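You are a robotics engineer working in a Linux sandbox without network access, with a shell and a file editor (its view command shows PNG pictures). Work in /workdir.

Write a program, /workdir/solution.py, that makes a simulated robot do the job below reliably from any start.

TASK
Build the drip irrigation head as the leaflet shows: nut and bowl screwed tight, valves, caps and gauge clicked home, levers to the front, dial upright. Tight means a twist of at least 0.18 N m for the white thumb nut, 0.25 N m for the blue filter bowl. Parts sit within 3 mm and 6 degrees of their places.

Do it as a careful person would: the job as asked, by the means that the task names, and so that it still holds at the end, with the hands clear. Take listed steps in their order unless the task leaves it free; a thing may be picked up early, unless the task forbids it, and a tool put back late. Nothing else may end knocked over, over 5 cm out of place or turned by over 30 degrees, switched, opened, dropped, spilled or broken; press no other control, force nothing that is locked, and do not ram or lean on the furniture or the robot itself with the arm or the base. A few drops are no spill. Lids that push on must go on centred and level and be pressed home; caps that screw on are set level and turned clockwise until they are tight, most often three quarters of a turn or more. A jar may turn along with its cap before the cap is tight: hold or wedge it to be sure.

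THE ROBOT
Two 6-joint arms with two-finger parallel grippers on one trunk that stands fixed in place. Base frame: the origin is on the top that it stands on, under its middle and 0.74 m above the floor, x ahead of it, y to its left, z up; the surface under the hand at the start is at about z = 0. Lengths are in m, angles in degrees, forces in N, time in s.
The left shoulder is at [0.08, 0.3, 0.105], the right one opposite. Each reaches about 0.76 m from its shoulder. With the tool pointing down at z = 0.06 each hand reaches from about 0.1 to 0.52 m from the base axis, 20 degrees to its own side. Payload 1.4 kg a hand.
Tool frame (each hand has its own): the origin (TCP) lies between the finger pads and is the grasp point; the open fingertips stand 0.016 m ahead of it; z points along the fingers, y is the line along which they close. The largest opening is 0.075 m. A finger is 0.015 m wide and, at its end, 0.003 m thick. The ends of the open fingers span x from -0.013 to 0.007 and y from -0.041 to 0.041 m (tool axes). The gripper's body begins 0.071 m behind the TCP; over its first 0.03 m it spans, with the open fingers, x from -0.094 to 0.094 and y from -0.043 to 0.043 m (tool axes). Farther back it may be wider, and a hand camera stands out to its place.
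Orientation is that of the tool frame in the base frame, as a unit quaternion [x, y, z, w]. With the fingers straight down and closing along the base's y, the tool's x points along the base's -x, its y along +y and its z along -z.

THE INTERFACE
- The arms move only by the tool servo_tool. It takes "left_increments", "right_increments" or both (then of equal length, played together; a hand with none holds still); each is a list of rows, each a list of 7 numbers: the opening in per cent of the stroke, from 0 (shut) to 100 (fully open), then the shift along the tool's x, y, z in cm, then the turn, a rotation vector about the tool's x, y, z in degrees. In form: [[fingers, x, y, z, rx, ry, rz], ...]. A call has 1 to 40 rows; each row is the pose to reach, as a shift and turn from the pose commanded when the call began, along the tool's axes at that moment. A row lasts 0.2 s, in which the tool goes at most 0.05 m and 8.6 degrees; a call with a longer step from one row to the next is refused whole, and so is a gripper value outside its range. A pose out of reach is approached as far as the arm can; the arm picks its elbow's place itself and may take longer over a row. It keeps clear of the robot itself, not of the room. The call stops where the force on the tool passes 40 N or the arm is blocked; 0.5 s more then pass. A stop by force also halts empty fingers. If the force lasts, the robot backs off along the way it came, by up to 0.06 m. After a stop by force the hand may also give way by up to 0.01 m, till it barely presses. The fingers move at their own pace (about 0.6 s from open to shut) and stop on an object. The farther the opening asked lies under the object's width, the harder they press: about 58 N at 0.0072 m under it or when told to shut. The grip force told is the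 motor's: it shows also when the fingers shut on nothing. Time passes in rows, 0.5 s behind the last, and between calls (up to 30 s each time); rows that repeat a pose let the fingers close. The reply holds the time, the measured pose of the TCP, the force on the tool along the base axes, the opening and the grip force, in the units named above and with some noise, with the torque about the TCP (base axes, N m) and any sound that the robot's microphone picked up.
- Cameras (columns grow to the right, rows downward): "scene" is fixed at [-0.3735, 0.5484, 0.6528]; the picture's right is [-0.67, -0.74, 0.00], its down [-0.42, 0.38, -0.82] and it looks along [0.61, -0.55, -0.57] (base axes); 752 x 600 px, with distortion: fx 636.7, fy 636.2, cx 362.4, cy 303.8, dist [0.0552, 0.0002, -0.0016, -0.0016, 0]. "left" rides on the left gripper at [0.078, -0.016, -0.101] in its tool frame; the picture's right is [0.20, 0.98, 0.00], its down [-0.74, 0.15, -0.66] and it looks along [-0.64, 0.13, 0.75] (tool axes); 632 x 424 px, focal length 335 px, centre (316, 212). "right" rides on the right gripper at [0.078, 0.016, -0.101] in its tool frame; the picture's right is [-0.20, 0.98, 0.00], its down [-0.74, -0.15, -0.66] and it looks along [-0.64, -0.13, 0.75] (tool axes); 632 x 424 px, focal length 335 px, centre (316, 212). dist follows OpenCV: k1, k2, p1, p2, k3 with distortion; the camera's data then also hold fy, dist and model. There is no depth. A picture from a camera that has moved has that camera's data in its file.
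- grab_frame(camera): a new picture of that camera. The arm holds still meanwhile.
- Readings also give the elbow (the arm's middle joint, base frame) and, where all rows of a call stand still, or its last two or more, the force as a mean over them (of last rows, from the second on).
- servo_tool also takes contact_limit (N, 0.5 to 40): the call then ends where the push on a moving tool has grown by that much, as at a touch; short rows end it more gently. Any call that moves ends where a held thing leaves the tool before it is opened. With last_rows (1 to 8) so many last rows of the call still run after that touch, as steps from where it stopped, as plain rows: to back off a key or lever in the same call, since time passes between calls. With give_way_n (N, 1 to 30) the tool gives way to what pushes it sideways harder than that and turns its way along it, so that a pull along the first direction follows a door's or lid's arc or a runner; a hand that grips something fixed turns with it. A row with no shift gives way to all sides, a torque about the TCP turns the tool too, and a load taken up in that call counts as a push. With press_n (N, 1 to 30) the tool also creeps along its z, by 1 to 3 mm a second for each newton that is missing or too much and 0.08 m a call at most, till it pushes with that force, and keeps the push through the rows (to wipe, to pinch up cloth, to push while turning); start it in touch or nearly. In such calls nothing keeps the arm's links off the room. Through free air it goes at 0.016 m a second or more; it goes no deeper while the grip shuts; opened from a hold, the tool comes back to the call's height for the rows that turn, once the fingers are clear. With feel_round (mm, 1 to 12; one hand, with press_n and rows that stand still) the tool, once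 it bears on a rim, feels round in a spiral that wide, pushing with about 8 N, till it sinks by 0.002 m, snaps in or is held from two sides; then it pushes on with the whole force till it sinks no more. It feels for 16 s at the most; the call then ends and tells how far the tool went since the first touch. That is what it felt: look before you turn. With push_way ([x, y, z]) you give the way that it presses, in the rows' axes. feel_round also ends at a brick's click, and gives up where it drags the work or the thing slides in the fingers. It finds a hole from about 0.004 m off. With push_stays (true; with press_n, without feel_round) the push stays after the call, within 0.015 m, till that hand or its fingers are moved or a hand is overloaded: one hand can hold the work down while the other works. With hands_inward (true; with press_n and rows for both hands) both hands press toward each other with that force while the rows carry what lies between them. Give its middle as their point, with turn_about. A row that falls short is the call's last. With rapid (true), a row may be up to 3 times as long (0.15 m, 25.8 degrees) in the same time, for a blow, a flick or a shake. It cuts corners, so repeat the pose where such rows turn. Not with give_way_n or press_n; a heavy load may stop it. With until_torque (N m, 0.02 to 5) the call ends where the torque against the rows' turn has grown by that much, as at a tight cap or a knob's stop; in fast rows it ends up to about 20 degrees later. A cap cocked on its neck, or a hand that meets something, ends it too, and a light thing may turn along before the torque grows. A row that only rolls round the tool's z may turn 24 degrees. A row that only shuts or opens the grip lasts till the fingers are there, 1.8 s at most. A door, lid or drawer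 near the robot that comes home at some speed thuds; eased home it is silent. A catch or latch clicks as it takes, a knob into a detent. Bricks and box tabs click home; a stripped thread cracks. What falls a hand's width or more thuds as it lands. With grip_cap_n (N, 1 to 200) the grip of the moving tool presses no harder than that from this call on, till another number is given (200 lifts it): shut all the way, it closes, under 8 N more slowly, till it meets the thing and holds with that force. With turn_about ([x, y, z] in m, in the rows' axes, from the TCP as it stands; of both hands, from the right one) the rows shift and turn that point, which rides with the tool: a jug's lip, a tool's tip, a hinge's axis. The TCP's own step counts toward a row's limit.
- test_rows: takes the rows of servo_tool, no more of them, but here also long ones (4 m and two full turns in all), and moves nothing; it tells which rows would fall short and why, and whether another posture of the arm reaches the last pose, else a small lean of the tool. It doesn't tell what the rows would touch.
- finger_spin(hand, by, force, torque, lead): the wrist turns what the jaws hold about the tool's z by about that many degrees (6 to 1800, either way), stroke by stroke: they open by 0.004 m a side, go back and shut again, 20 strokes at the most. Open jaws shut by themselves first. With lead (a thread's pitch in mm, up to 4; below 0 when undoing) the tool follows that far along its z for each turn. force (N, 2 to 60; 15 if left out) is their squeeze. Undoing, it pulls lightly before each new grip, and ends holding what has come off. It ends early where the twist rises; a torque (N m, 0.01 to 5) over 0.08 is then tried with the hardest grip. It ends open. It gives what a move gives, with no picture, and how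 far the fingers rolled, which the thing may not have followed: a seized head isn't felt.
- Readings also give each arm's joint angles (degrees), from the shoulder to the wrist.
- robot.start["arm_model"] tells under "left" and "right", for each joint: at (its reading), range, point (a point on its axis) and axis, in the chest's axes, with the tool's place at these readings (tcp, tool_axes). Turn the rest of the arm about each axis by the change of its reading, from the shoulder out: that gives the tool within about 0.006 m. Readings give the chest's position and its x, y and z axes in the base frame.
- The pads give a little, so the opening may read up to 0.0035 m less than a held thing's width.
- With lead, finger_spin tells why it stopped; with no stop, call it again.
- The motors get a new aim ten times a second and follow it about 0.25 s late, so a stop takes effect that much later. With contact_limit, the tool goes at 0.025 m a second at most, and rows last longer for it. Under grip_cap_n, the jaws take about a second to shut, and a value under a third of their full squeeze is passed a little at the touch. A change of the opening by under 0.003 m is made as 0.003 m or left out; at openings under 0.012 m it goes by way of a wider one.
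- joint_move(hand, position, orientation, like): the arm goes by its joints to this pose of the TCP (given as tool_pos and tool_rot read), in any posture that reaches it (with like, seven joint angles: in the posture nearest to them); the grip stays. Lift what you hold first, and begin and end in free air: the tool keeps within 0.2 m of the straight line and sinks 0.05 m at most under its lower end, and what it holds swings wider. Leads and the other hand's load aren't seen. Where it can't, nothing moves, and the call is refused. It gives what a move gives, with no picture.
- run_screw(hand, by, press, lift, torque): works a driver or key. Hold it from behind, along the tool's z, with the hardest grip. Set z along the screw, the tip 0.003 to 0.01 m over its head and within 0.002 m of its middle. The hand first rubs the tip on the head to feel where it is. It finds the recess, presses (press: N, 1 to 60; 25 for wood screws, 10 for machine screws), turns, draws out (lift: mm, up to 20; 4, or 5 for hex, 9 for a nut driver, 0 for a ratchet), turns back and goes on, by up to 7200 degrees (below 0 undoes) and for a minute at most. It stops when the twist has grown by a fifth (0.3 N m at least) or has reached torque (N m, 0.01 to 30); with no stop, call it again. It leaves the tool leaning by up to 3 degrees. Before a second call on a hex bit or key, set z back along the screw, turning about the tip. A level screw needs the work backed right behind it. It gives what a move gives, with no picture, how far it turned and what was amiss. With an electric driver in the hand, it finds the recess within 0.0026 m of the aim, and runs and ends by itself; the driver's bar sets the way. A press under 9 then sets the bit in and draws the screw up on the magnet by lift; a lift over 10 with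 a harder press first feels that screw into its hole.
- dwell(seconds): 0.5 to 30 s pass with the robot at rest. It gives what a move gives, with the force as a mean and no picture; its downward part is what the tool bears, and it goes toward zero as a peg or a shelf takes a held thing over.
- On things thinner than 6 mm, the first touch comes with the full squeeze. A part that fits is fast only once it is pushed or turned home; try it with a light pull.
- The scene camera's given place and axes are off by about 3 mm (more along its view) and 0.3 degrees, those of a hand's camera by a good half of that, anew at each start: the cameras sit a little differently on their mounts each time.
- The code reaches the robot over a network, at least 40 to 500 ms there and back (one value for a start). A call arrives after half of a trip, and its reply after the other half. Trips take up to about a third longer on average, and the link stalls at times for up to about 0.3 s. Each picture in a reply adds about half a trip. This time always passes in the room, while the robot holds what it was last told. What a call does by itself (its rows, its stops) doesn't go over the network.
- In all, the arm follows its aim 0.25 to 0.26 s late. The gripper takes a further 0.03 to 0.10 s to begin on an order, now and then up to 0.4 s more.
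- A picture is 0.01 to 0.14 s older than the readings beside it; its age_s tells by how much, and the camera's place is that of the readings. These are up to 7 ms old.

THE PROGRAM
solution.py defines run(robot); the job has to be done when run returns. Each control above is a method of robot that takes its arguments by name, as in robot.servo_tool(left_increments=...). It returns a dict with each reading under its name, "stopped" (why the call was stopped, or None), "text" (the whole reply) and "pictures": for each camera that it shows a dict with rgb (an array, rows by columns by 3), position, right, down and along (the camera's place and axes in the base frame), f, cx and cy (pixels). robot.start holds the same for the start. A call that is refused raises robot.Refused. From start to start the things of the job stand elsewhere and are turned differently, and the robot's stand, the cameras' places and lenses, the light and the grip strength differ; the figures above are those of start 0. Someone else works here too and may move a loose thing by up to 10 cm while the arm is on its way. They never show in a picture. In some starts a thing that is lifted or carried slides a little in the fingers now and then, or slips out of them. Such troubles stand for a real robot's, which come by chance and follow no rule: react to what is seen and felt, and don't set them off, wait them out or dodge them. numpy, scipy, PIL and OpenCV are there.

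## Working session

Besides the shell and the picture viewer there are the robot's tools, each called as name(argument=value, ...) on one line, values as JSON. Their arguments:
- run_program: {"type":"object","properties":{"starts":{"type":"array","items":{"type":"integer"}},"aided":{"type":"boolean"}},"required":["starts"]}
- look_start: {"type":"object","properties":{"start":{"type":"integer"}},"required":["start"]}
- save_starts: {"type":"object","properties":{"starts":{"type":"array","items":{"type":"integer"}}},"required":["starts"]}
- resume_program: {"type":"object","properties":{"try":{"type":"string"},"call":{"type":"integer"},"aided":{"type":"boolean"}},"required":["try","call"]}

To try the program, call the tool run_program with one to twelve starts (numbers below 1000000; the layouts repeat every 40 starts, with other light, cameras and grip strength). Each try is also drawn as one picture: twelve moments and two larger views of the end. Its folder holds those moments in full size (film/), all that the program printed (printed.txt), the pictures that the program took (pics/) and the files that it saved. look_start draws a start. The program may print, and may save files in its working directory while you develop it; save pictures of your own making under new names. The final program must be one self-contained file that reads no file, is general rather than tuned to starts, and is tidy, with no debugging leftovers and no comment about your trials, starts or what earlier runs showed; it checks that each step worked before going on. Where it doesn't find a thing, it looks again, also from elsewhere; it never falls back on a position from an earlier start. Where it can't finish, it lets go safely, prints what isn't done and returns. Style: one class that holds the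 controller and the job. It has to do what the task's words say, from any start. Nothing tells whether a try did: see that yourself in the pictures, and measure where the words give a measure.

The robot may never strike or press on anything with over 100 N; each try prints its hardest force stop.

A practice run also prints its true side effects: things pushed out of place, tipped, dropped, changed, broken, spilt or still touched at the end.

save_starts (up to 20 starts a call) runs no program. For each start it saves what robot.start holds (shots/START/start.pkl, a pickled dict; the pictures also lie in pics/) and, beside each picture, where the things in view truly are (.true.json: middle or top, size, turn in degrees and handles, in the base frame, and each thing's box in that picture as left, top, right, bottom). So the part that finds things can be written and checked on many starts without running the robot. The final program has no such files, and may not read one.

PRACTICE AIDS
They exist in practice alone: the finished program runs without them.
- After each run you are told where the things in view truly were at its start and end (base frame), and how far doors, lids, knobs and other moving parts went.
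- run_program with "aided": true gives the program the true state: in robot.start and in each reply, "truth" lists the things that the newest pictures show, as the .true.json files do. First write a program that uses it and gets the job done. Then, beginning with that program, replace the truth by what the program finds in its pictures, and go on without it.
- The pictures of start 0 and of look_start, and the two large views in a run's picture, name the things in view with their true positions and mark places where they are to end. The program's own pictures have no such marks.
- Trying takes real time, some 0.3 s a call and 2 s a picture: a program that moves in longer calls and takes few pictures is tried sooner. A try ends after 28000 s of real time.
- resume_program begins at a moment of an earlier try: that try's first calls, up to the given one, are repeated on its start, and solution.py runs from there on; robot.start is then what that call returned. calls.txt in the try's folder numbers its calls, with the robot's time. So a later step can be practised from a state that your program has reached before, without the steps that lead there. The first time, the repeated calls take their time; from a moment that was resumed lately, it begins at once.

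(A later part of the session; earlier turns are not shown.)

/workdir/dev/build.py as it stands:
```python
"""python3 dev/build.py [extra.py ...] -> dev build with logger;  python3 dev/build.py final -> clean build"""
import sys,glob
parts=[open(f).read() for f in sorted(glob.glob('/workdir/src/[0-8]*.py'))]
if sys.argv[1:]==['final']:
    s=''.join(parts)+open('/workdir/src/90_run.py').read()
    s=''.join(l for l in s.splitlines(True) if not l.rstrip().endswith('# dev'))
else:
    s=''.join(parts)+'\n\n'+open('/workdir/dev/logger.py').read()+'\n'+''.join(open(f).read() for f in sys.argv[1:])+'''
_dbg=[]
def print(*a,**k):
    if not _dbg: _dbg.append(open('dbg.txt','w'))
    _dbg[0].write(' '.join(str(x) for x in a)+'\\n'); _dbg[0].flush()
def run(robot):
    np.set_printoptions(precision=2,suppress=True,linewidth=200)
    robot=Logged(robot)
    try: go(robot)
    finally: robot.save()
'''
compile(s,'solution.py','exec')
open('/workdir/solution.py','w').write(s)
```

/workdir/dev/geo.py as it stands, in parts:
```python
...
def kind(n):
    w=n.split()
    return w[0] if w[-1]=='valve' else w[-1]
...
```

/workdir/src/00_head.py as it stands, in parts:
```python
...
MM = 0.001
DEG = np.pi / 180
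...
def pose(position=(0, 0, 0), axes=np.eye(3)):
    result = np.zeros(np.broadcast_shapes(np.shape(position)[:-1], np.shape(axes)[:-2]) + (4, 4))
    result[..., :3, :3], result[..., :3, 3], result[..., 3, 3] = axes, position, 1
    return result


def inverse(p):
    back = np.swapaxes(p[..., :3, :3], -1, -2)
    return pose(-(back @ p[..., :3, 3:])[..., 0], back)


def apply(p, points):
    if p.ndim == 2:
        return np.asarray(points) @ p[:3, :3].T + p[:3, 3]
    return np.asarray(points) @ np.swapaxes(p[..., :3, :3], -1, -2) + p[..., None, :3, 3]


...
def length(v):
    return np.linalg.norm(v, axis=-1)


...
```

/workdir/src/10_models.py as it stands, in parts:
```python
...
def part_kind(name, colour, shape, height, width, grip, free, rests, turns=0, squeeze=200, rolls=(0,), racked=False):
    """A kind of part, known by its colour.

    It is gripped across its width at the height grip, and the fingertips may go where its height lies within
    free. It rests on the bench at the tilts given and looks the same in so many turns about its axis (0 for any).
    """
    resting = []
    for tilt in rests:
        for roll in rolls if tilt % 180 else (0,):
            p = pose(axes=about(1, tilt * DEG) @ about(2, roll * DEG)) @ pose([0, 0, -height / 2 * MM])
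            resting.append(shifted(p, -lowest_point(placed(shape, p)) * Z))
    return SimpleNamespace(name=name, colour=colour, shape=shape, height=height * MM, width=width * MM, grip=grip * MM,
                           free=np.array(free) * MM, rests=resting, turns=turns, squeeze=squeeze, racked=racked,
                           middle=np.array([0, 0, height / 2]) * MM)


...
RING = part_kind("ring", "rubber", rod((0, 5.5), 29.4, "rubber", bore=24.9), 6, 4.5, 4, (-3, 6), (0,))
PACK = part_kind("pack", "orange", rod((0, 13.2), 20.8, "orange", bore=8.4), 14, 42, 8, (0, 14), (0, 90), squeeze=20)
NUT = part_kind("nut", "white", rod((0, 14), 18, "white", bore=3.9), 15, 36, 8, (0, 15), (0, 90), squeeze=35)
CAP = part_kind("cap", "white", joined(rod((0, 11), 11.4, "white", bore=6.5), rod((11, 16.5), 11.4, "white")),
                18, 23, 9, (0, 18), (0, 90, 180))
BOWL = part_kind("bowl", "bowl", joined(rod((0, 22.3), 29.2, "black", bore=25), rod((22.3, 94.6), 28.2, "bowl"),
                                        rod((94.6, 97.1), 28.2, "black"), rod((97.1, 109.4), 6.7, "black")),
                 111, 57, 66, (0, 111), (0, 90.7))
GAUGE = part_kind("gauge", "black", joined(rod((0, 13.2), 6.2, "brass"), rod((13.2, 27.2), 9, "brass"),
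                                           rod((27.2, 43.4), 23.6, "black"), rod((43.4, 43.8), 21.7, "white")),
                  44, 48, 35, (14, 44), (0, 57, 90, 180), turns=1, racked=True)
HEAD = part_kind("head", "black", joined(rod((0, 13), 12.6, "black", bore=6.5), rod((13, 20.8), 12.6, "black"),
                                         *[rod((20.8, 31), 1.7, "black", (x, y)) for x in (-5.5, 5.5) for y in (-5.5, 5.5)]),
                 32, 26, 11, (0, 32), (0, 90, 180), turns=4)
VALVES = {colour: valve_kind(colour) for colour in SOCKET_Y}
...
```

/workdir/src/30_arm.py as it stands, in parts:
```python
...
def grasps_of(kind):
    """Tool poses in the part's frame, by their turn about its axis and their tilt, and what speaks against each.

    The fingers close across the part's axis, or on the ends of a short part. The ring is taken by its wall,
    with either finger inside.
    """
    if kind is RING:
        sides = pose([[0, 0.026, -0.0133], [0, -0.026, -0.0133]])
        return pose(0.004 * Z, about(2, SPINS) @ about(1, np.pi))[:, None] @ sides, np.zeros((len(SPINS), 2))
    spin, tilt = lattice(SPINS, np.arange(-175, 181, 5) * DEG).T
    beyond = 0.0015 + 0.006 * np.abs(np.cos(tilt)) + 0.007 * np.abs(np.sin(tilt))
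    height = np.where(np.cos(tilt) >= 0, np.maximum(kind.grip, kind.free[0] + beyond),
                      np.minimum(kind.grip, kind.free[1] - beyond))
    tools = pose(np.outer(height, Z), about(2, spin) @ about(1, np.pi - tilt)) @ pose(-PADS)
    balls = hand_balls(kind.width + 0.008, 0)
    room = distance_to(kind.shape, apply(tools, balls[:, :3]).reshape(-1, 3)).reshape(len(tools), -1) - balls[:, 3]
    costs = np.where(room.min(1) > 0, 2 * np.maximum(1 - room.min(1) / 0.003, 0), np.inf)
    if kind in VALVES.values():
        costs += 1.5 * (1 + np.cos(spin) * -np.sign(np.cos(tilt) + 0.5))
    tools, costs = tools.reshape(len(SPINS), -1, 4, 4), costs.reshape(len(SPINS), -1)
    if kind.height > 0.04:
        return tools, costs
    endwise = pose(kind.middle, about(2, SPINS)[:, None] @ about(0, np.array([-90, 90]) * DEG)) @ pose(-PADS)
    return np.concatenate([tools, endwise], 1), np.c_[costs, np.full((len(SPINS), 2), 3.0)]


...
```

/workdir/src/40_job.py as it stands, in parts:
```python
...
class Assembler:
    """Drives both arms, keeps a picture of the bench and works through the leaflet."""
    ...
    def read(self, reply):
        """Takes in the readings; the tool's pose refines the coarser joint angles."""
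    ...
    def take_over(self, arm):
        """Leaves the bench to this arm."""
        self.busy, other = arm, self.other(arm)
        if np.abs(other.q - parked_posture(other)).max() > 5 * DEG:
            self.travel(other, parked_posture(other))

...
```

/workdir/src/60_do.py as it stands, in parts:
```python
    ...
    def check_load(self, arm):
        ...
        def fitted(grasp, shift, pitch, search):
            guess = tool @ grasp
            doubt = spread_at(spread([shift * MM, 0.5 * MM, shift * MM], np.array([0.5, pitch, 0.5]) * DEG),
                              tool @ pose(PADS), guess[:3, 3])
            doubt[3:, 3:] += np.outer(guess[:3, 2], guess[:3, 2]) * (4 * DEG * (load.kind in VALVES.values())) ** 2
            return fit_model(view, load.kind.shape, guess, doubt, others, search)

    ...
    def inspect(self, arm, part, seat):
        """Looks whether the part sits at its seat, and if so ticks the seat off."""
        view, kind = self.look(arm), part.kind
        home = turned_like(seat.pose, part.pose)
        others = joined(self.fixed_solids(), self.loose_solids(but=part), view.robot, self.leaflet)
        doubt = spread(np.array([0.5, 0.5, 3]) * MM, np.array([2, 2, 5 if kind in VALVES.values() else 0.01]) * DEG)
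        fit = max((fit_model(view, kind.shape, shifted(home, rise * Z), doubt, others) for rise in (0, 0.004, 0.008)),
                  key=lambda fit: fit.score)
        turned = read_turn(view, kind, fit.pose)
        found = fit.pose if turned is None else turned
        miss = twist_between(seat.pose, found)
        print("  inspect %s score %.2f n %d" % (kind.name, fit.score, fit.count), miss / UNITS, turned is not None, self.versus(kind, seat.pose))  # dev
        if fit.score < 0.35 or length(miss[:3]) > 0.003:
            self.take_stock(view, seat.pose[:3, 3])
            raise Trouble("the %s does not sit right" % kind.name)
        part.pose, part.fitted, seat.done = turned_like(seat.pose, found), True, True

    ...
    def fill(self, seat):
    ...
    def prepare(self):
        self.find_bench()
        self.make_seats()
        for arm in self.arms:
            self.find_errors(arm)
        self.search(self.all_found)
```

```bash
cd /workdir && python3 - <<'E'
p='src/30_arm.py'; s=open(p).read()
s=s.replace('''    if kind in VALVES.values():
        costs += 1.5 * (1 + np.cos(spin) * -np.sign(np.cos(tilt) + 0.5))
''','''    costs += 1.5 * kind.lever * (1 - np.cos(spin))
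'''); open(p,'w').write(s)
p='src/60_do.py'; s=open(p).read()
s=s.replace("(4 * DEG * (load.kind in VALVES.values()))","(4 * DEG * load.kind.lever)").replace("5 if kind in VALVES.values() else 0.01","5 if kind.lever else 0.01"); open(p,'w').write(s)
p='src/10_models.py'; s=open(p).read()
s=s.replace("middle=np.array([0, 0, height / 2]) * MM)","lever=len(rolls) > 1, middle=np.array([0, 0, height / 2]) * MM)"); open(p,'w').write(s)
E
cat > dev/x_dev.py <<'E'
KIND_OF={'ring':RING,'pack':PACK,'nut':NUT,'cap':CAP,'bowl':BOWL,'gauge':GAUGE,'head':HEAD}
def kind_of(t):
    w=t['name'].split(); return VALVES[w[0]] if w[-1]=='valve' else KIND_OF.get(w[-1])
def true_origin(A):
    c=[t for t in A.robot.start['truth'] if 'ring' in t['name']][0]['centre']; return np.array([c[0]+0.02,c[1]-0.29,0])
def versus(A,kind,p):
    if not A.truth or not A.robot.start.get('truth'): return ''
    c=[t for t in A.truth if kind_of(t) is kind]
    if not c: return '| -'
    mid=apply(pose(true_origin(A))@inverse(A.bench)@p,kind.middle+[-0.008*kind.lever,0,0])
    t=min(c,key=lambda t:length(mid-t['centre']))
    return '| T d=%s yaw %.0f tilt %.0f z %.0f'%(((t['centre']-mid)/MM).round(0),t['yaw'],t['tilt'],t['foot_top_z'][0]/MM)
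def clock(A): return [r['t'] for n,k,r in A.robot.log if 't' in r][-1]
E
cat > dev/e13.py <<'E'
def go(robot):
    import time; t0=time.process_time()
    A=Assembler(robot); A.prepare(); print('prepared',clock(A),[p.kind.name for p in A.parts])
    for seat in A.seats:
        print('==',seat.kind.name,'t %.0f cpu %.0f'%(clock(A),time.process_time()-t0))
        try: A.fill(seat)
        except Trouble as t:
            print('GAVE UP',t); break
    for arm in A.arms: A.take_over(arm)
E
python3 dev/build.py dev/x_dev.py dev/e13.py
```

```text
(no output)
```

run_program(starts=[13], aided=true)

```text
start 13: the program ran to its end; ended at 3305 s after 2108 calls; force stops 0; side effects: none; picture: runs/025_start13/film.png
truly, at the start (base frame, m): red sealing ring middle [0.2, 0.47, 0.015], turned -90.0 degrees; orange filter pack middle [0.435, 0.453, 0.007], turned 19.0 degrees; orange filter pack middle [0.055, 0.438, 0.007], turned 135.0 degrees; orange filter pack middle [0.493, 0.305, 0.007], turned -81.0 degrees; orange filter pack middle [0.344, 0.599, 0.007], turned 124.0 degrees; white thumb nut middle [0.282, 0.474, 0.008], turned -85.0 degrees; blue filter bowl middle [0.347, 0.366, 0.056], turned -105.0 degrees; small white cap middle [0.323, 0.218, 0.009], turned 136.0 degrees; red valve middle [0.342, -0.075, 0.042], turned -90.0 degrees; black outlet head middle [0.142, -0.082, 0.016], turned -82.0 degrees; blue valve middle [0.342, 0.055, 0.042], turned -90.0 degrees; black outlet head middle [0.064, -0.063, 0.016], turned -126.0 degrees; yellow valve middle [0.342, -0.14, 0.042], turned -90.0 degrees; black outlet head middle [0.128, 0.008, 0.016], turned -80.0 degrees; green valve middle [0.342, -0.01, 0.042], turned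 -90.0 degrees; black outlet head middle [0.168, -0.16, 0.016], turned -55.0 degrees
truly, at the end (base frame, m): red sealing ring middle [0.223, 0.315, 0.053], turned -74.0 degrees; blue filter bowl middle [0.222, 0.315, 0.111], turned -80.0 degrees; small white cap middle [0.222, 0.315, 0.164], turned 138.0 degrees; pressure gauge middle [0.222, 0.23, 0.066], turned -90.0 degrees; red valve middle [0.214, 0.16, 0.078], turned -89.0 degrees; black outlet head middle [0.142, -0.082, 0.016], turned -82.0 degrees; blue valve middle [0.214, 0.108, 0.078], turned -90.0 degrees; black outlet head middle [0.064, -0.063, 0.016], turned -126.0 degrees; yellow valve middle [0.215, 0.051, 0.083], turned -46.0 degrees; black outlet head middle [0.128, 0.008, 0.016], turned -80.0 degrees; green valve middle [0.342, -0.01, 0.042], turned -90.0 degrees; black outlet head middle [0.168, -0.16, 0.016], turned -55.0 degrees; drip manifold middle [0.222, 0.18, 0.07], turned -90.0 degrees
```

```bash
cd /workdir; cat runs/025_start13/dbg.txt | cut -c1-190 | head -120; tail -8 runs/025_start13/printed.txt
```

```text
bench 0.70 419 leaflet 0.56 [0.46 0.03] 5.5
prepared 68.3 ['bowl', 'ring', 'pack', 'head', 'head', 'nut', 'cap', 'blue valve', 'red valve', 'green valve', 'pack', 'head', 'gauge', 'pack', 'pack', 'yellow valve', 'head']
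== ring t 68 cpu 11
    look left score 0.31 n 101 reach 8 surprise 0.9 moved [ 0.  0. -0.  0.  0.  0.]
  seen ring q 3.1 turn_known True | T d=[1. 1. 0.] yaw -90 tilt 0 z 12
  plan left 0.2 lean 1 change [ 0.22  1.85 -2.73 -1.03  0.07  0.49]
  at grasp [ 0.43 -0.13  1.02 -0.06 -0.13 -0.03]
  load 0.71 5.3 [-0.63 -2.43  1.23 -0.47  0.05 -0.11] slid 0.71 [-0.81 -2.51  1.55 -0.25 -0.16 -0.01] | T d=[ 0. -0.  1.] yaw -73 tilt 11 z 152
  to final [222.05 318.83  68.  ] lean 1
  load 0.71 5.0 [-0.55 -2.39  0.9  -0.2   0.09 -0.09] slid 0.72 [-0.74 -2.49  1.28  0.06 -0.14 -0.01] | T d=[-0.  1.  1.] yaw -72 tilt 8 z 85
  load 0.71 5.2 [-0.4  -2.48  0.65 -0.39  0.12 -0.07] slid 0.73 [-0.56 -2.57  0.98 -0.18 -0.07 -0.01] | T d=[ 1. -0. -0.] yaw -73 tilt 7 z 79
  hook (68, 3, 8) [-0.37  2.25  0.06 -7.95 -0.07  0.03] [0.2 0.1 3.3] | T d=[-1.  3.  1.] yaw -73 tilt 8 z 64
  hook (66, -3, 7) [-0.39 -0.66  0.12 -6.17 -0.22 -0.58] [-1.7  4.2  5.5] | T d=[-1.  1.  1.] yaw -73 tilt 6 z 66
  hook (64, -4, 0) [ 0.17 -2.06  0.21  0.35 -0.58 -0.3 ] [-1.8  3.5  6.2] | T d=[ 0. -1.  1.] yaw -73 tilt 1 z 69
  hook (64, 0, 0) [-0.33 -1.31 -0.59 -0.17 -0.32 -0.  ] [-1.6 -0.8  7.3] | T d=[ 0. -1.  1.] yaw -73 tilt 1 z 69
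  opened [-2.77 -0.44  0.51 -0.12  0.56 -0.36] | T d=[0. 0. 1.] yaw -73 tilt 1 z 68
  rolled [-1.7   0.38  0.58  0.46 -7.98  0.02] | T d=[ -1.   0. -18.] yaw -74 tilt 0 z 50
  inspect ring score 0.73 n 122 [-0.63 -0.29  1.94  0.72 -2.91 15.  ] True | T d=[-1.  0. -0.] yaw -74 tilt 0 z 50
== pack t 109 cpu 12
    look left score 0.00 n 0 reach 7 surprise 0.0 moved [ 0.  0. -0.  0.  0.  0.]
  seen pack q 4.3 turn_known True | T d=[1. 0. 0.] yaw 19 tilt 0 z 0
  plan left 2.3 lean 15 change [-2.25 -1.59  1.08 -0.3  -0.27  0.58]
  at grasp [-1.96 -0.78 -1.29 -0.16  0.22 -0.53]
    look left score 0.56 n 412 reach 6 surprise 3.7 moved [-1.5 -0.2 -1.2 -0.   0.1 -0.6]
  load 0.62 1.6 [-0.83  0.13  0.95 -0.12 -0.6   0.03] slid 0.66 [-1.96  0.33  2.61  0.01 -2.78 -0.  ] | T d=[ 2. -1.  2.] yaw -12 tilt 0 z 153
  to final [222.05 318.83  72.  ] lean 14
  over rim 138 [-1.41  0.2  73.94  0.76 -4.56 -0.15]
  sunk [-0.41 -0.08 56.8  -0.27  0.08  0.03] [1.8 0.  0.9] | T d=[ 2.  0. 59.] yaw -11 tilt 0 z 131
  load 0.75 2.2 [-0.96  0.07  1.31 -0.04 -1.42  0.01] slid 0.76 [-1.41  0.18  1.89  0.02 -1.87 -0.  ] | T d=[ 1. -1.  2.] yaw -10 tilt 4 z 129
  over rim 125 [-0.24  0.06 56.33  0.85 -4.61  0.09]
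  sunk [-0.04  0.79 37.3   0.14 -0.41 -0.17] [-0.6 -1.   1.7] | T d=[ 2.  0. 40.] yaw -10 tilt 1 z 111
  inspect pack score 0.69 n 105 [ -0.79  -0.15   0.03  -1.58  -0.58 -30.  ] True | T d=[ 2.  0. -0.] yaw -10 tilt 0 z 72
== pack t 153 cpu 14
    look left score 0.00 n 0 reach 8 surprise 0.0 moved [ 0.  0. -0.  0.  0.  0.]
  seen pack q 4.4 turn_known True | T d=[ 1. -0.  0.] yaw 124 tilt 0 z 0
  plan left 2.1 lean 15 change [ 0.9   4.01  3.33  0.76 -0.54  0.31]
  at grasp [-0.36 -0.21  4.23  0.68 -0.64  0.03]
trouble: the fingers stand on something at the pack
    look left score 0.00 n 0 reach 8 surprise 0.0 moved [-0.  0. -0.  0.  0.  0.]
  seen pack q 4.3 turn_known True | T d=[ 2. -2.  0.] yaw 124 tilt 0 z 0
  plan left 2.1 lean 10 change [-0.79 -4.14  2.88  0.25  0.47 -0.52]
  at grasp [-0.43  0.21 -0.67 -0.05  0.13 -0.37]
  load 0.60 2.9 [ 1.31  0.13  1.22 -0.12 -1.8   0.02] slid 0.62 [ 0.58  0.24  2.17  0.06 -3.45 -0.  ] | T d=[ 1. -0.  2.] yaw 65 tilt 2 z 154
  to final [222.05 318.83  86.  ] lean 8
  over rim 138 [-0.28 -0.15 55.01  0.77 -3.5  -0.27]
  sunk [-0.37  0.56 44.03  0.18 -0.3  -0.15] [ 3.  -0.1  1.2] | T d=[  2.   0. -14.] yaw -10 tilt 0 z 72
  load 0.65 3.0 [ 1.64  0.28  1.01  0.12 -1.49 -0.02] slid 0.66 [ 1.52  0.31  1.19  0.11 -1.86 -0.01] | T d=[ 1. -1.  2.] yaw 64 tilt 3 z 129
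  over rim 125 [ 0.58 -0.14 43.22  0.38 -4.57 -0.62]
  sunk [ 0.27  0.66 23.69  0.01  0.32  0.08] [-0.2  0.3  1.4] | T d=[  2.   0. -14.] yaw -10 tilt 0 z 72
  inspect pack score 0.71 n 75 [ -0.1   -0.77   0.67   0.75  -0.88 -60.  ] True | T d=[ 3.  0. -0.] yaw 64 tilt 0 z 86
== pack t 203 cpu 15
    look left score 0.00 n 0 reach 7 surprise 0.0 moved [ 0. -0. -0.  0.  0.  0.]
  seen pack q 4.3 turn_known True | T d=[ 2. -4.  1.] yaw -81 tilt 0 z 0
  plan left 2.5 lean 10 change [ 1.32 -7.08  0.17  0.3   0.05 -0.54]
  at grasp [-0.79 -0.08  6.28  0.04 -0.87 -0.14]
trouble: the fingers stand on something at the pack
    look left score 0.00 n 0 reach 8 surprise 0.0 moved [ 0.  0. -0.  0.  0.  0.]
  seen pack q 4.1 turn_known True | T d=[ 2. -2.  1.] yaw -81 tilt 0 z 0
  plan left 2.5 lean 15 change [-0.38  3.68 -4.95  0.06  0.57  0.5 ]
  at grasp [-0.16 -0.52  2.31  0.11 -0.35 -0.24]
    look left score 0.69 n 555 reach 6 surprise 3.7 moved [ 0.3 -1.4  0.3 -0.3 -0.1  0.6]
  load 0.65 2.5 [ 1.17  0.08  1.49  0.09 -0.7  -0.02] slid 0.67 [-0.09  0.14  3.33 -0.1  -2.82  0.02] | T d=[ 1. -0.  1.] yaw -82 tilt 1 z 155
  to final [222.05 318.83 100.  ] lean 15
  over rim 138 [-0.82  0.09 43.8   0.42 -3.56  0.45]
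  sunk [ 1.15 -0.32 29.07 -0.07 -0.04 -0.01] [2.4 0.8 1.4] | T d=[  3.   0. -14.] yaw 64 tilt 0 z 86
  load 0.70 2.6 [ 1.12  0.04  1.56 -0.08 -0.9   0.02] slid 0.70 [ 0.82  0.07  2.01 -0.17 -1.41  0.04] | T d=[ 2. -0.  1.] yaw -82 tilt 4 z 128
  over rim 125 [-0.01  0.08 28.81  0.64 -4.14  0.02]
  sunk [ 1.15  0.56 10.6   0.03 -0.03 -0.27] [0.3 0.3 1.5] | T d=[ 3.  0. 12.] yaw -82 tilt 1 z 112
  inspect pack score 0.75 n 85 [-0.34 -0.26 -0.1   0.05 -1.1   0.  ] True | T d=[ 2.  0. -0.] yaw -82 tilt 0 z 100
== pack t 247 cpu 17
    look left score 0.00 n 0 reach 6 surprise 0.0 moved [-0.  0. -0.  0.  0.  0.]
  seen pack q 4.3 turn_known True | T d=[-2. -1. -0.] yaw 135 tilt 0 z 0
  plan left 2.0 lean 5 change [-6.83 -1.71 -1.45 -0.36  1.27  0.28]
  at grasp [-0.39  1.31  0.1   0.05  0.05 -0.07]
  load 0.31 4.2 [ 1.37 -0.53  1.8  -0.23 -3.06 -0.  ] slid 0.55 [ 0.13 -0.18  5.52  0.02 -5.77 -0.01] | T d=[ 4.  1. -3.] yaw 29 tilt 4 z 145
  to final [222.05 318.83 114.  ] lean 1
  over rim 138 [-0.13  0.12 27.22  0.81 -3.92  0.37]
  sunk [ 0.1   0.09 17.64 -0.06 -0.15  0.1 ] [ 0.5 -0.5  2. ] | T d=[  2.   0. -14.] yaw -82 tilt 0 z 100
  load 0.57 0.7 [ 0.39 -0.1  -0.39 -0.01  0.41 -0.  ] slid 0.56 [ 0.65 -0.16 -0.69  0.07  0.71 -0.  ] | T d=[ 3. -1.  0.] yaw 30 tilt 2 z 129
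  over rim 125 [ 0.56 -0.13 15.43  0.05 -3.91 -0.3 ]
  sunk [-0.23 -0.66 -0.31 -0.12 -0.23  0.59] [2.6 2.2 3.6] | T d=[ 3.  0. -0.] yaw 31 tilt 1 z 114
  inspect pack score 0.66 n 100 [   0.28   -0.47    0.15   -1.1    -0.59 -105.  ] True | T d=[ 3.  0. -0.] yaw 31 tilt 0 z 114
== nut t 293 cpu 19
    look left score 0.35 n 20 reach 6 surprise 1.9 moved [ 0.  0. -0.  0.  0.  0.]
  seen nut q 3.9 turn_known True | T d=[ 3. -1.  1.] yaw -85 tilt 0 z 0
  plan left 1.3 lean 10 change [-0.32 -1.76  0.24 -0.05  0.2   0.37]
  at grasp [-0.58  0.29  0.57  0.17 -0.23 -0.19]
  load 0.68 1.5 [ 0.85 -0.44  0.32 -0.08 -0.28  0.02] slid 0.68 [ 0.89 -0.44  0.26 -0.09 -0.27  0.02] | T d=[ 2. -1.  1.] yaw -85 tilt 1 z 161
  to final [222.05 318.83 135.  ] lean 10
  load 0.63 1.6 [ 0.99 -0.46  0.12 -0.11 -0.23  0.02] slid 0.63 [ 1.14 -0.49 -0.14 -0.13 -0.2   0.03] | T d=[ 2. -0.  1.] yaw -85 tilt 3 z 142
  over rim 138 [-0.26 -0.23  8.18  0.42 -3.76  0.23]
  sunk [-0.48  0.18 -0.05  0.23 -0.36 -0.09] [1.9 1.4 4.9] | T d=[2. 0. 0.] yaw -85 tilt 0 z 135
  stroke left 14 6 lean 0
  stroke sunk 0.6 [0.03, 0.07, 0.1, 0.08, 0.09] [ 1.06  0.34 -1.19 -0.1  -0.76  0.45] | T d=[2. 0. 6.] yaw 79 tilt 0 z 135
  stroke sunk 1.3 [0.07, 0.03, 0.09, 0.08, 0.03] [ 1.04  1.43 -1.97  0.16 -0.77  0.52] | T d=[2. 0. 6.] yaw -115 tilt 0 z 134
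  stroke sunk 1.9 [0.08, 0.03, 0.04, 0.04, 0.11] [ 1.19  0.74 -1.09  0.2  -1.07  0.39] | T d=[2. 0. 5.] yaw 48 tilt 0 z 133
  stroke sunk 2.6 [0.04, 0.06, 0.06, 0.07, 0.08] [ 1.1   1.11 -1.03  0.08 -1.08  0.63] | T d=[2. 0. 5.] yaw -146 tilt 0 z 133
  stroke sunk 3.2 [0.02, 0.07, 0.04, 0.08, 0.06] [ 1.28  0.68 -0.34  0.14 -1.09  0.55] | T d=[2. 0. 4.] yaw 18 tilt 0 z 132
  stroke sunk 3.9 [0.07, 0.03, 0.07, 0.07, 0.07] [ 1.08  0.32 -1.78  0.09 -0.99  0.46] | T d=[2. 0. 4.] yaw -176 tilt 0 z 131
  stroke sunk 4.5 [0.05, 0.05, 0.07, 0.06, 0.08] [ 1.02  1.42 -1.41  0.3  -0.85  0.18] | T d=[2. 0. 3.] yaw -12 tilt 0 z 131
  stroke sunk 5.2 [0.08, 0.09, 0.09, 0.1, 0.06] [ 1.24  0.53 -2.1   0.07 -0.51  0.36] | T d=[2. 0. 2.] yaw 155 tilt 0 z 130
  stroke sunk 5.8 [0.06, 0.09, 0.07, 0.07, 0.08] [ 1.05  0.24 -1.36 -0.13 -0.9   0.48] | T d=[2. 0. 2.] yaw -41 tilt 0 z 129
  stroke sunk 6.5 [0.07, 0.03, 0.06, 0.06, 0.07] [ 1.33  0.79 -1.02  0.16 -0.58  0.55] | T d=[2. 0. 1.] yaw 126 tilt 0 z 129
  stroke sunk 7.1 [0.05, 0.07, 0.07, 0.01, 0.06] [ 0.74  0.31 -1.69  0.23 -1.15  0.99] | T d=[ 2.  0. -1.] yaw -69 tilt 0 z 128
  stroke sunk 7.8 [0.48, 0.29, 0.22, 0.29, 0.35] [ 0.85  1.64 -2.39  0.12 -0.6   2.35] | T d=[ 2.  0. -1.] yaw -177 tilt 0 z 128
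  stroke sunk 7.9 [0.29, 0.22, 0.29, 0.35, 0.44] [ 1.03 -0.47 -1.38  0.23 -0.25  2.6 ] | T d=[ 2.  0. -1.] yaw -177 tilt 0 z 128
  inspect nut score 0.83 n 103 [ 0.02  0.27  0.09 -0.03 -0.2   0.  ] True | T d=[ 2.  0. -1.] yaw -177 tilt 0 z 128
== bowl t 741 cpu 21
    look left score 0.66 n 17 reach 6 surprise 2.3 moved [ 0.  0. -0.  0.  0.  0.]
  seen bowl q 1.7 turn_known True | T d=[ 1. -2.  1.] yaw -105 tilt 0 z 0
  plan left 1.2 lean 25 change [ 1.99 -3.46  2.11  0.17  0.29 -0.14]
  at grasp [-1.28  0.54 -1.39  0.1  -0.05 -0.02]
    look left score 0.67 n 44 reach 6 surprise 1.0 moved [ 0.  0. -0.  0.  0.  0.]
  load 0.59 1.5 [ 0.46 -0.54 -0.16  0.1  -0.37 -0.04] slid 0.61 [ 0.4  -0.56 -1.18 -0.   -1.04 -0.  ] | T d=[ 3. -1.  1.] yaw -74 tilt 1 z 158
  to final [222.05 318.83  65.  ] lean 25
  over rim 143 [ 0.5  -0.82 84.64 -0.01 -4.69 -0.22]
  sunk [-0.21 -1.5  68.43 -0.33  0.25 -0.51] [1.1 1.4 1.4] | T d=[ 2. -1. 70.] yaw -75 tilt 1 z 134
  over rim 128 [-0.35 -1.2  67.8   0.12 -3.55 -0.22]
  sunk [ 0.41 -1.09 48.85  0.   -0.02 -0.35] [0.8 1.2 1.7] | T d=[ 3. -1. 50.] yaw -75 tilt 1 z 114
  load 0.45 1.5 [-0.7  -0.73  0.17  0.17 -0.98 -0.08] slid 0.45 [-0.73 -0.72  0.06  0.15 -1.07 -0.07] | T d=[1. 0. 1.] yaw -75 tilt 2 z 75
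```

```bash
cd /workdir && tail -n +121 runs/025_start13/dbg.txt | cut -c1-170 | head -75; grep -c . runs/025_start13/dbg.txt; grep "^==\|GAVE" runs/025_start13/dbg.txt; ls -la --time-style=full-iso runs/025_start13/pics | awk 'NR%40==5{print $7,$9}'; nproc
```

```text
  over rim 72 [-0.11  0.11 10.54  0.22 -3.93  0.3 ]
  sunk [ 1.88  0.68 -0.9   0.23 -0.42 -0.29] [-3.1 -1.3  3.6] | T d=[3. 0. 1.] yaw -75 tilt 0 z 65
  stroke left 18 8 lean 0
  stroke sunk 2.1 [0.08, 0.08, 0.08, 0.11, 0.08] [ 0.61  0.45 -2.18  0.02 -0.79  0.22] | T d=[2. 0. 6.] yaw 29 tilt 0 z 63
  stroke sunk 4.2 [0.09, 0.06, 0.05, 0.09, 0.08] [ 0.83  1.01 -2.84 -0.   -0.72  0.55] | T d=[2. 0. 5.] yaw 135 tilt 0 z 61
  stroke sunk 6.4 [0.09, 0.06, 0.05, 0.06, 0.1] [ 0.88  0.38 -2.87 -0.08 -0.63  0.95] | T d=[2. 0. 3.] yaw -119 tilt 0 z 59
  stroke sunk 8.5 [0.08, 0.06, 0.08, 0.14, 0.13] [ 0.62  0.54 -2.78 -0.05 -0.55  0.61] | T d=[2. 0. 1.] yaw -14 tilt 0 z 57
  stroke sunk 9.6 [0.14, 0.13, 0.08, 0.45, 0.46] [-15.71  -1.33  -0.58   0.04   3.94   2.21] | T d=[ 2.  0. -1.] yaw -81 tilt 0 z 56
  inspect bowl score 0.63 n 262 [ 0.62 -0.12 -0.34 -0.35  0.3   0.  ] True | T d=[ 2.  0. -1.] yaw -81 tilt 0 z 56
== gauge t 972 cpu 23
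    look left score 0.56 n 101 reach 6 surprise 3.7 moved [ 1.8 -0.8  2.1 -0.4 -0.3  0.3]
  seen gauge q 3.7 turn_known True | T d=[ 0.  0. -1.] yaw -90 tilt 0 z 8
  plan left 0.4 lean 1 change [ 0.67 -2.7   2.47 -1.36 -0.28  0.37]
  at grasp [ 0.05  0.91 -0.4  -0.2  -0.23  0.37]
  load 0.75 1.6 [ 0.7  -0.02  0.96 -0.25  0.95  0.01] slid 0.75 [ 0.66 -0.02  1.02 -0.24  0.94  0.01] | T d=[ 2. -1. -0.] yaw -89 tilt 1 z 73
  to final [222.03 233.83  46.  ] lean 1
  load 0.74 1.5 [ 0.57 -0.05  0.95 -0.24  0.9   0.01] slid 0.74 [ 0.54 -0.03  1.01 -0.26  0.91  0.01] | T d=[ 2. -1. -1.] yaw -90 tilt 3 z 61
  over rim 58 [ 0.21 -0.07 14.42 -0.66 -1.68 -0.07]
  sunk [-0.17  0.21 -0.67 -0.01 -0.17  0.11] [ 0.9 -0.4  6.3] | T d=[ 2.  0. -1.] yaw -90 tilt 1 z 45
    ! 998.8 None snap [ 2.  -1.5 18.5]
  pushed 16 [ 2.  -1.5 18.5] [221.52 233.87  43.09]
  inspect gauge score 0.82 n 230 [-0.29  0.09  0.63 -0.22  0.45  0.22] True | T d=[2. 0. 0.] yaw -90 tilt 0 z 44
== cap t 1005 cpu 25
    look left score 0.49 n 255 reach 6 surprise 3.5 moved [-1.8 -1.8  0.2 -0.2  0.2  0.1]
  seen cap q 3.6 turn_known True | T d=[ 3.  1. -1.] yaw 136 tilt 0 z 0
  plan left 2.6 lean 15 change [ 0.1  -1.91 -0.47 -0.88  0.33  0.26]
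  at grasp [-1.11  0.35 -1.1   0.33  0.23 -0.46]
  load 0.55 1.5 [ 1.01 -0.2   0.59 -0.    0.04  0.  ] slid 0.61 [-0.28  0.15  4.27  0.05  4.66 -0.02] | T d=[ 3. -0. -1.] yaw 137 tilt 1 z 180
  to final [222.05 318.83 158.  ] lean 19
  load 0.56 0.3 [-0.1   0.02  0.22 -0.01 -0.08  0.  ] slid 0.60 [-1.47  0.34  2.07 -0.01 -2.68 -0.01] | T d=[-1. -1.  2.] yaw 136 tilt 9 z 173
  over rim 167 [-0.27  0.24 14.08  0.42 -4.61 -0.96]
  sunk [ 1.8   1.01 -1.52  0.35 -0.53 -0.13] [1.4 0.9 2.9] | T d=[2. 0. 2.] yaw 137 tilt 5 z 158
    ! 1040.0 None snap [ 2.7  2.1 16.9]
  pushed 20 [ 2.7  2.1 16.9] [221.45 320.61 149.79]
  inspect cap score 0.82 n 68 [-0.71 -0.25  0.42  0.44 -1.04 -0.  ] True | T d=[ 2.  0. -1.] yaw 137 tilt 0 z 155
== red valve t 1047 cpu 27
  seen red valve q 2.3 turn_known True | T d=[ 0. -0. -0.] yaw -90 tilt 0 z 8
  plan left 2.1 lean 10 change [ 2.51 -8.1  -4.15 -3.75 -3.62  0.6 ]
  at grasp [ 0.78 -0.8  -0.03 -0.33 -0.51 -0.26]
  load 0.58 2.1 [ 0.6   0.6  -0.48 -0.83  0.44  0.79] slid 0.58 [ 0.46  0.59 -0.68 -0.85  0.09  0.93] | T d=[ 3.  0. -0.] yaw -90 tilt 2 z 65
  to final [222.01 163.83  46.  ] lean 11
  load 0.56 1.4 [ 0.41  0.28 -0.45 -0.6   0.29 -0.06] slid 0.56 [ 0.36  0.28 -0.61 -0.58  0.09  0.26] | T d=[ 2.  0. -0.] yaw -89 tilt 3 z 63
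  over rim 58 [-0.2   0.3  18.06 -2.02 -2.04  0.13]
  sunk [-1.47  0.07  3.82 -0.42  0.05 -0.02] [0.  1.3 8.4] | T d=[2. 1. 5.] yaw -89 tilt 1 z 50
    ! 1087.8 None snap [-1.   0.8 18.4]
  pushed 8 [-1.   0.8 18.4] [219.94 164.04  42.8 ]
  inspect red valve score 0.66 n 160 [-0.47 -0.19  1.25 -1.33 -0.96  0.  ] True | T d=[2. 1. 0.] yaw -89 tilt 2 z 44
== blue valve t 1094 cpu 29
  seen blue valve q 2.6 turn_known True | T d=[ 1. -1. -1.] yaw -90 tilt 0 z 8
  plan left 0.7 lean 1 change [ 2.57 -1.96  4.28 -0.38 -0.87  1.75]
  at grasp [-0.16  0.35  6.01 -0.86 -0.78 -0.01]
trouble: the fingers stand on something at the blue valve
  seen blue valve q 2.6 turn_known True | T d=[ 0. -0.  0.] yaw -90 tilt 0 z 8
  plan left 1.1 lean 0 change [ 0.35  2.4   4.7  -1.54 -0.61 -1.15]
  at grasp [ 0.13  0.6  -0.41 -0.14  0.   -0.29]
  load 0.54 0.9 [-0.01 -0.11 -0.03 -0.01 -0.66  0.12] slid 0.50 [-0.2  -0.09 -1.22 -0.14 -1.79  0.13] | T d=[ 2.  0. -0.] yaw -90 tilt 0 z 69
  to final [222.   111.83  46.  ] lean 1
  load 0.49 0.7 [ 0.18 -0.13  0.11  0.05 -0.34  0.18] slid 0.49 [-0.13 -0.05 -0.82 -0.16 -1.43  0.13] | T d=[ 2. -1.  0.] yaw -91 tilt 2 z 62
  over rim 58 [-0.08  0.33 16.44 -1.17 -1.05 -0.6 ]
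  sunk [-0.08  0.26  7.35 -0.56 -0.62 -0.32] [ 3.3 -1.7  7.5] | T d=[1. 0. 7.] yaw -91 tilt 1 z 53
  load 0.49 0.9 [ 0.05 -0.09 -0.01 -0.05 -0.61 -0.03] slid 0.48 [-0.16 -0.1  -1.06 -0.16 -1.65  0.19] | T d=[ 3. -0. -0.] yaw -90 tilt 2 z 62
  over rim 58 [ 0.16 -0.29 16.25 -1.35 -1.4  -0.14]
  sunk [ 0.27  0.4   4.19 -0.27 -0.51 -0.16] [ 1.  -0.9  8. ] | T d=[1. 0. 5.] yaw -90 tilt 0 z 50
    ! 1142.4 None snap [ 0.7 -0.3 20.6]
  pushed 12 [ 0.7 -0.3 20.6] [222.07 111.96  42.77]
  inspect blue valve score 0.61 n 136 [-0.12  0.38 -0.03 -0.06 -0.4   0.7 ] True | T d=[1. 0. 0.] yaw -90 tilt 1 z 44
== yellow valve t 1148 cpu 33
  seen yellow valve q 2.8 turn_known True | T d=[ 0.  0. -0.] yaw -90 tilt 0 z 8
  plan right 1.6 lean 9 change [-3.79  0.23 -2.49  0.48  0.02 -0.41]
  at grasp [ 0.82 -0.56  3.39 -0.1  -0.52  0.04]
  load 0.65 2.7 [ 0.34  0.79 -0.21 -1.5  -0.28 -1.39] slid 0.64 [-0.06  0.72 -0.98 -1.27 -1.45 -1.43] | T d=[ 2.  0. -0.] yaw -89 tilt 3 z 77
  to final [221.99  59.83  46.  ] lean 10
  load 0.67 2.7 [ 0.27  0.78 -0.25 -0.71  0.16  2.97] slid 0.67 [ 0.2   0.77 -0.5  -0.64 -0.13  3.02] | T d=[ 3.  0. -1.] yaw -93 tilt 1 z 57
  over rim 58 [ 0.45 -0.1  12.05  0.77  0.29 -3.04]
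  sunk [-0.63  0.21  7.38  0.85 -0.29 -0.05] [1.2 3.  6.9] | T d=[1. 0. 7.] yaw -90 tilt 1 z 53
753
== ring t 68 cpu 11
== pack t 109 cpu 12
== pack t 153 cpu 14
== pack t 203 cpu 15
== pack t 247 cpu 17
== nut t 293 cpu 19
== bowl t 741 cpu 21
== gauge t 972 cpu 23
== cap t 1005 cpu 25
== red valve t 1047 cpu 27
== blue valve t 1094 cpu 29
== yellow valve t 1148 cpu 33
GAVE UP the yellow valve could not be fitted
00:00:00.000000000 000_left.png
00:00:00.000000000 058_left.png
00:00:00.000000000 1111_left.png
00:00:00.000000000 1269_left.png
00:00:00.000000000 1429_left.png
00:00:00.000000000 1561_left.png
00:00:00.000000000 1711_left.png
00:00:00.000000000 1850_left.png
00:00:00.000000000 2005_left.png
00:00:00.000000000 2148_left.png
00:00:00.000000000 507_left.png
00:00:00.000000000 664_right.png
00:00:00.000000000 845_right.png
2
```

```bash
cd /workdir/dev && cat > calls.py <<'E'
"""calls.py RUN t0 t1: the calls of a run in that span of robot time"""
import sys,glob,pickle,numpy as np
np.set_printoptions(precision=1,suppress=True,linewidth=200)
L=pickle.load(open(glob.glob('/workdir/runs/%s*/log.pkl'%sys.argv[1])[0],'rb')); t0,t1=map(float,sys.argv[2:4]); t=0; out=[]
for i,(n,kw,r) in enumerate(L):
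    if 't' in r:
        if t0<=r['t']<=t1:
            k=[k for k in kw if k.endswith('increments')]
            s='%s%d:%.1f'%(n[0],len(kw[k[0]]) if k else 0,r['t']-t)
            if len(sys.argv)>4 and k:
                a=[x[1] for x in L[i+1:i+2] if x[0]=='note:aim'][0]; nm=k[0].split('_')[0]
                s='%.1f %s q %s lag %s F %s T %s gap %.1f\n'%(r['t'],s,a['q']*57.296,(a['aim']-a['q'])*57.296,r[nm+'_ft_force'],r[nm+'_wrist_torque'][2],r[nm+'_finger_gap']*1e3)
            out.append(s)
        t=r['t']
    elif n=='grab_frame' and t0<=t<=t1: out.append('LOOK')
print(' '.join(out))
E
python3 calls.py 025_start13 109 153; echo; python3 calls.py 025_start13 340 380; echo;  python3 calls.py 025_start13 205 216 v; python3 calls.py 025_start13 1096 1104 v; python3 calls.py 025_start13 935 965 v
```

```text
s9:2.4 LOOK s10:3.2 LOOK s10:3.1 s3:1.1 s3:1.2 s5:1.6 s3:1.2 s3:1.2 s3:1.2 s3:1.1 s5:2.8 s7:2.0 s15:3.7 LOOK s7:2.2 s11:2.8 s7:2.0 LOOK s3:1.5 s3:1.1 s3:1.2 s8:2.2 s7:2.0 s2:1.0 s3:1.4 s10:2.6 LOOK

s15:3.6 s16:3.8 s15:3.5 s7:2.0 s2:1.0 s3:1.4 s40:8.5 s5:1.6 s5:2.8 s15:3.6 s15:4.0 s16:3.8

207.7 s20:5.1 q [  1.6  34.3  69.9  64.6  -2.  -26.3] lag [ 0.   0.9  0.8 -1.  -0.6 -0.5] F [-0.8, -0.4, 0.0] T -0.01 gap 56.6
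 LOOK 210.7 s9:3.0 q [  2.8  34.4  80.3  52.8  -1.7 -25.5] lag [ 0.2  0.2  0.4 -0.5  0.4  0.1] F [2.5, -0.8, 1.5] T 0.02 gap 56.6
 211.9 s3:1.2 q [  2.8  34.4  80.5  52.4  -1.7 -25.5] lag [ 0.2  0.2  0.2 -0.3  0.5  0. ] F [3.4, -0.3, 1.6] T 0.03 gap 56.6
 213.2 s4:1.3 q [  2.9  34.8  80.6  51.7  -1.6 -25.5] lag [ 0.2  1.4  0.1 -0.4  0.3  0. ] F [-2.2, -1.0, 1.3] T 0.03 gap 56.6
 214.4 s3:1.2 q [  2.9  35.   80.6  52.2  -1.6 -25.5] lag [0.2 1.2 0.1 0.3 0.4 0. ] F [-2.4, -1.7, 0.7] T 0.06 gap 56.6

1097.0 s7:2.7 q [-36.   30.1  65.2  81.    3.3 -34.7] lag [ 0.5  0.4 -0.1  0.1  0.7  0.6] F [-5.2, 2.1, -2.6] T 0.01 gap 37.9
 LOOK 1100.3 s9:3.3 q [-36.1  27.6  79.6  67.7   3.4 -33. ] lag [ 0.5  0.1  0.5 -0.4  0.7  0.4] F [1.6, -1.1, 1.4] T 0.05 gap 37.9
 1101.7 s4:1.4 q [-36.   28.8  80.   67.3   3.7 -33. ] lag [ 0.3  1.4  0.1 -0.3  0.4  0.4] F [-0.6, 0.6, 1.9] T 0.07 gap 37.9

935.3 s10:3.1 q [ -8.2 -31.7 127.5  81.4   2.6 112.1] lag [-0.1 -0.1  1.1  0.3  0.6  0.7] F [-1.1, 0.0, 3.4] T 0.13 gap 56.2
 936.3 s2:1.0 q [ -8.3 -31.7 127.5  81.3   2.6 112.1] lag [0.  0.  0.  0.1 0.1 0. ] F [0.6, -0.5, 0.6] T -0.01 gap 56.2
 937.7 s3:1.4 q [ -8.2 -31.7 127.5  81.3   2.6 112.1] lag [-0.1  0.   0.   0.1  0.   0. ] F [0.3, -1.0, 0.3] T 0.04 gap 72.0
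 946.2 s40:8.5 q [ 18.  -19.5 121.1  76.2   2.7 -40. ] lag [ 0.5 -0.4  0.7  0.3  0.4 -1.2] F [2.4, -0.5, 1.6] T -0.03 gap 72.0
 950.0 s16:3.8 q [  22.9  -31.4  127.2   82.1    2.7 -110.8] lag [-0.6 -0.5  1.1  0.1  0.3 -0.8] F [0.4, 2.2, 1.6] T -0.03 gap 72.0
 952.8 s5:2.8 q [  22.9  -31.4  127.3   82.     2.7 -110.9] lag [-0.7 -0.5  1.1  0.2  0.3 -0.7] F [-0.2, 2.7, 2.8] T -0.09 gap 55.9
 956.6 s15:3.8 q [ 22.5 -23.7 123.4  77.7   2.2 -66. ] lag [-0.4  0.4 -0.  -1.1 -0.1  0.4] F [-1.8, -1.0, 0.4] T 0.08 gap 55.9
 960.2 s15:3.6 q [ 15.4 -18.  120.2  76.5   3.  -30.7] lag [-0.5  0.5 -0.4 -2.2  0.   2.8] F [-4.5, -0.5, 0.0] T 0.45 gap 56.4
 964.4 s17:4.2 q [  5.9 -16.3 119.6  78.4   2.1   5. ] lag [-0.9  0.4 -0.9 -4.6  1.   2.2] F [-5.2, 3.6, -0.2] T 0.46 gap 55.7
```

```bash
cd /workdir/dev && python3 - <<'E'
import pickle,numpy as np
L=pickle.load(open('/workdir/runs/025_start13/log.pkl','rb')); last=None; t=0
for n,kw,r in L:
    t=r.get('t',t)
    for x in r.get('truth') or []:
        if 'manifold' in x['name'] or 'rack' in x['name'] or 'stand' in x['name']:
            k=(x['name'],tuple(x['centre']),x['yaw'])
            if 'manifold' in x['name'] and k!=last: print(t,k); last=k
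print({x['name'] for n,kw,r in L for x in r.get('truth') or []})
E
python3 calls.py 025_start13 95 112 v
```

```text
{'white thumb nut', 'black outlet head', 'blue valve', 'small white cap', 'orange filter pack', 'yellow valve', 'pressure gauge', 'red sealing ring', 'blue filter bowl', 'red valve', 'green valve'}
95.9 s3:1.2 q [ 37.7 -28.4 132.3  75.6   9.6 -50.4] lag [-0.  -0.2  0.6  0.4  0.7  0.3] F [1.5, 1.4, 1.1] T 0.01 gap 3.8
 97.5 s5:1.6 q [ 37.6 -25.8 134.2  73.3   9.5 -50.3] lag [ 0.2  0.8  0.6 -0.7 -0.2  0.3] F [0.2, 0.1, 3.3] T 0.06 gap 3.8
 98.8 s4:1.3 q [ 35.  -27.5 134.6  73.2   8.2 -52.5] lag [-0.2  0.   1.3 -1.   0.4 -0.7] F [-1.7, 4.2, 5.5] T -0.01 gap 3.8
 100.8 s7:2.0 q [ 27.3 -32.  135.3  72.8   2.9 -60.5] lag [-0.7  0.   1.5 -1.3 -0.2 -1.1] F [-1.8, 3.5, 6.2] T -0.04 gap 3.8
 102.2 s4:1.4 q [ 28.2 -31.5 135.4  72.8   3.4 -59.8] lag [ 0.1  1.   1.3 -1.5  0.3  0.1] F [-1.6, -0.8, 7.3] T 0.05 gap 3.8
 103.3 s2:1.1 q [ 28.2 -31.7 135.3  72.8   3.4 -59.8] lag [ 0.   0.2  0.1 -0.  -0.  -0. ] F [0.5, -0.5, 1.7] T 0.01 gap 3.8
 104.7 s3:1.4 q [ 28.4 -31.7 135.1  73.6   3.1 -59.3] lag [-0.1  0.2  0.3 -0.8  0.3 -0.5] F [-3.6, -0.3, 1.1] T 0.08 gap 12.5
 107.0 s9:2.3 q [ 33.7 -39.7 138.8  70.4   7.5 -54.6] lag [ 0.1 -0.5  0.9 -0.7  0.6  0.2] F [2.0, -0.5, 1.7] T 0.05 gap 12.7
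 109.4 s9:2.4 q [ 34.6 -37.4 124.9  82.4   7.6 -53.5] lag [-0.   0.3 -0.9  0.4  0.6 -0.2] F [-0.1, -2.4, -3.0] T 0.03 gap 12.7
 LOOK
```

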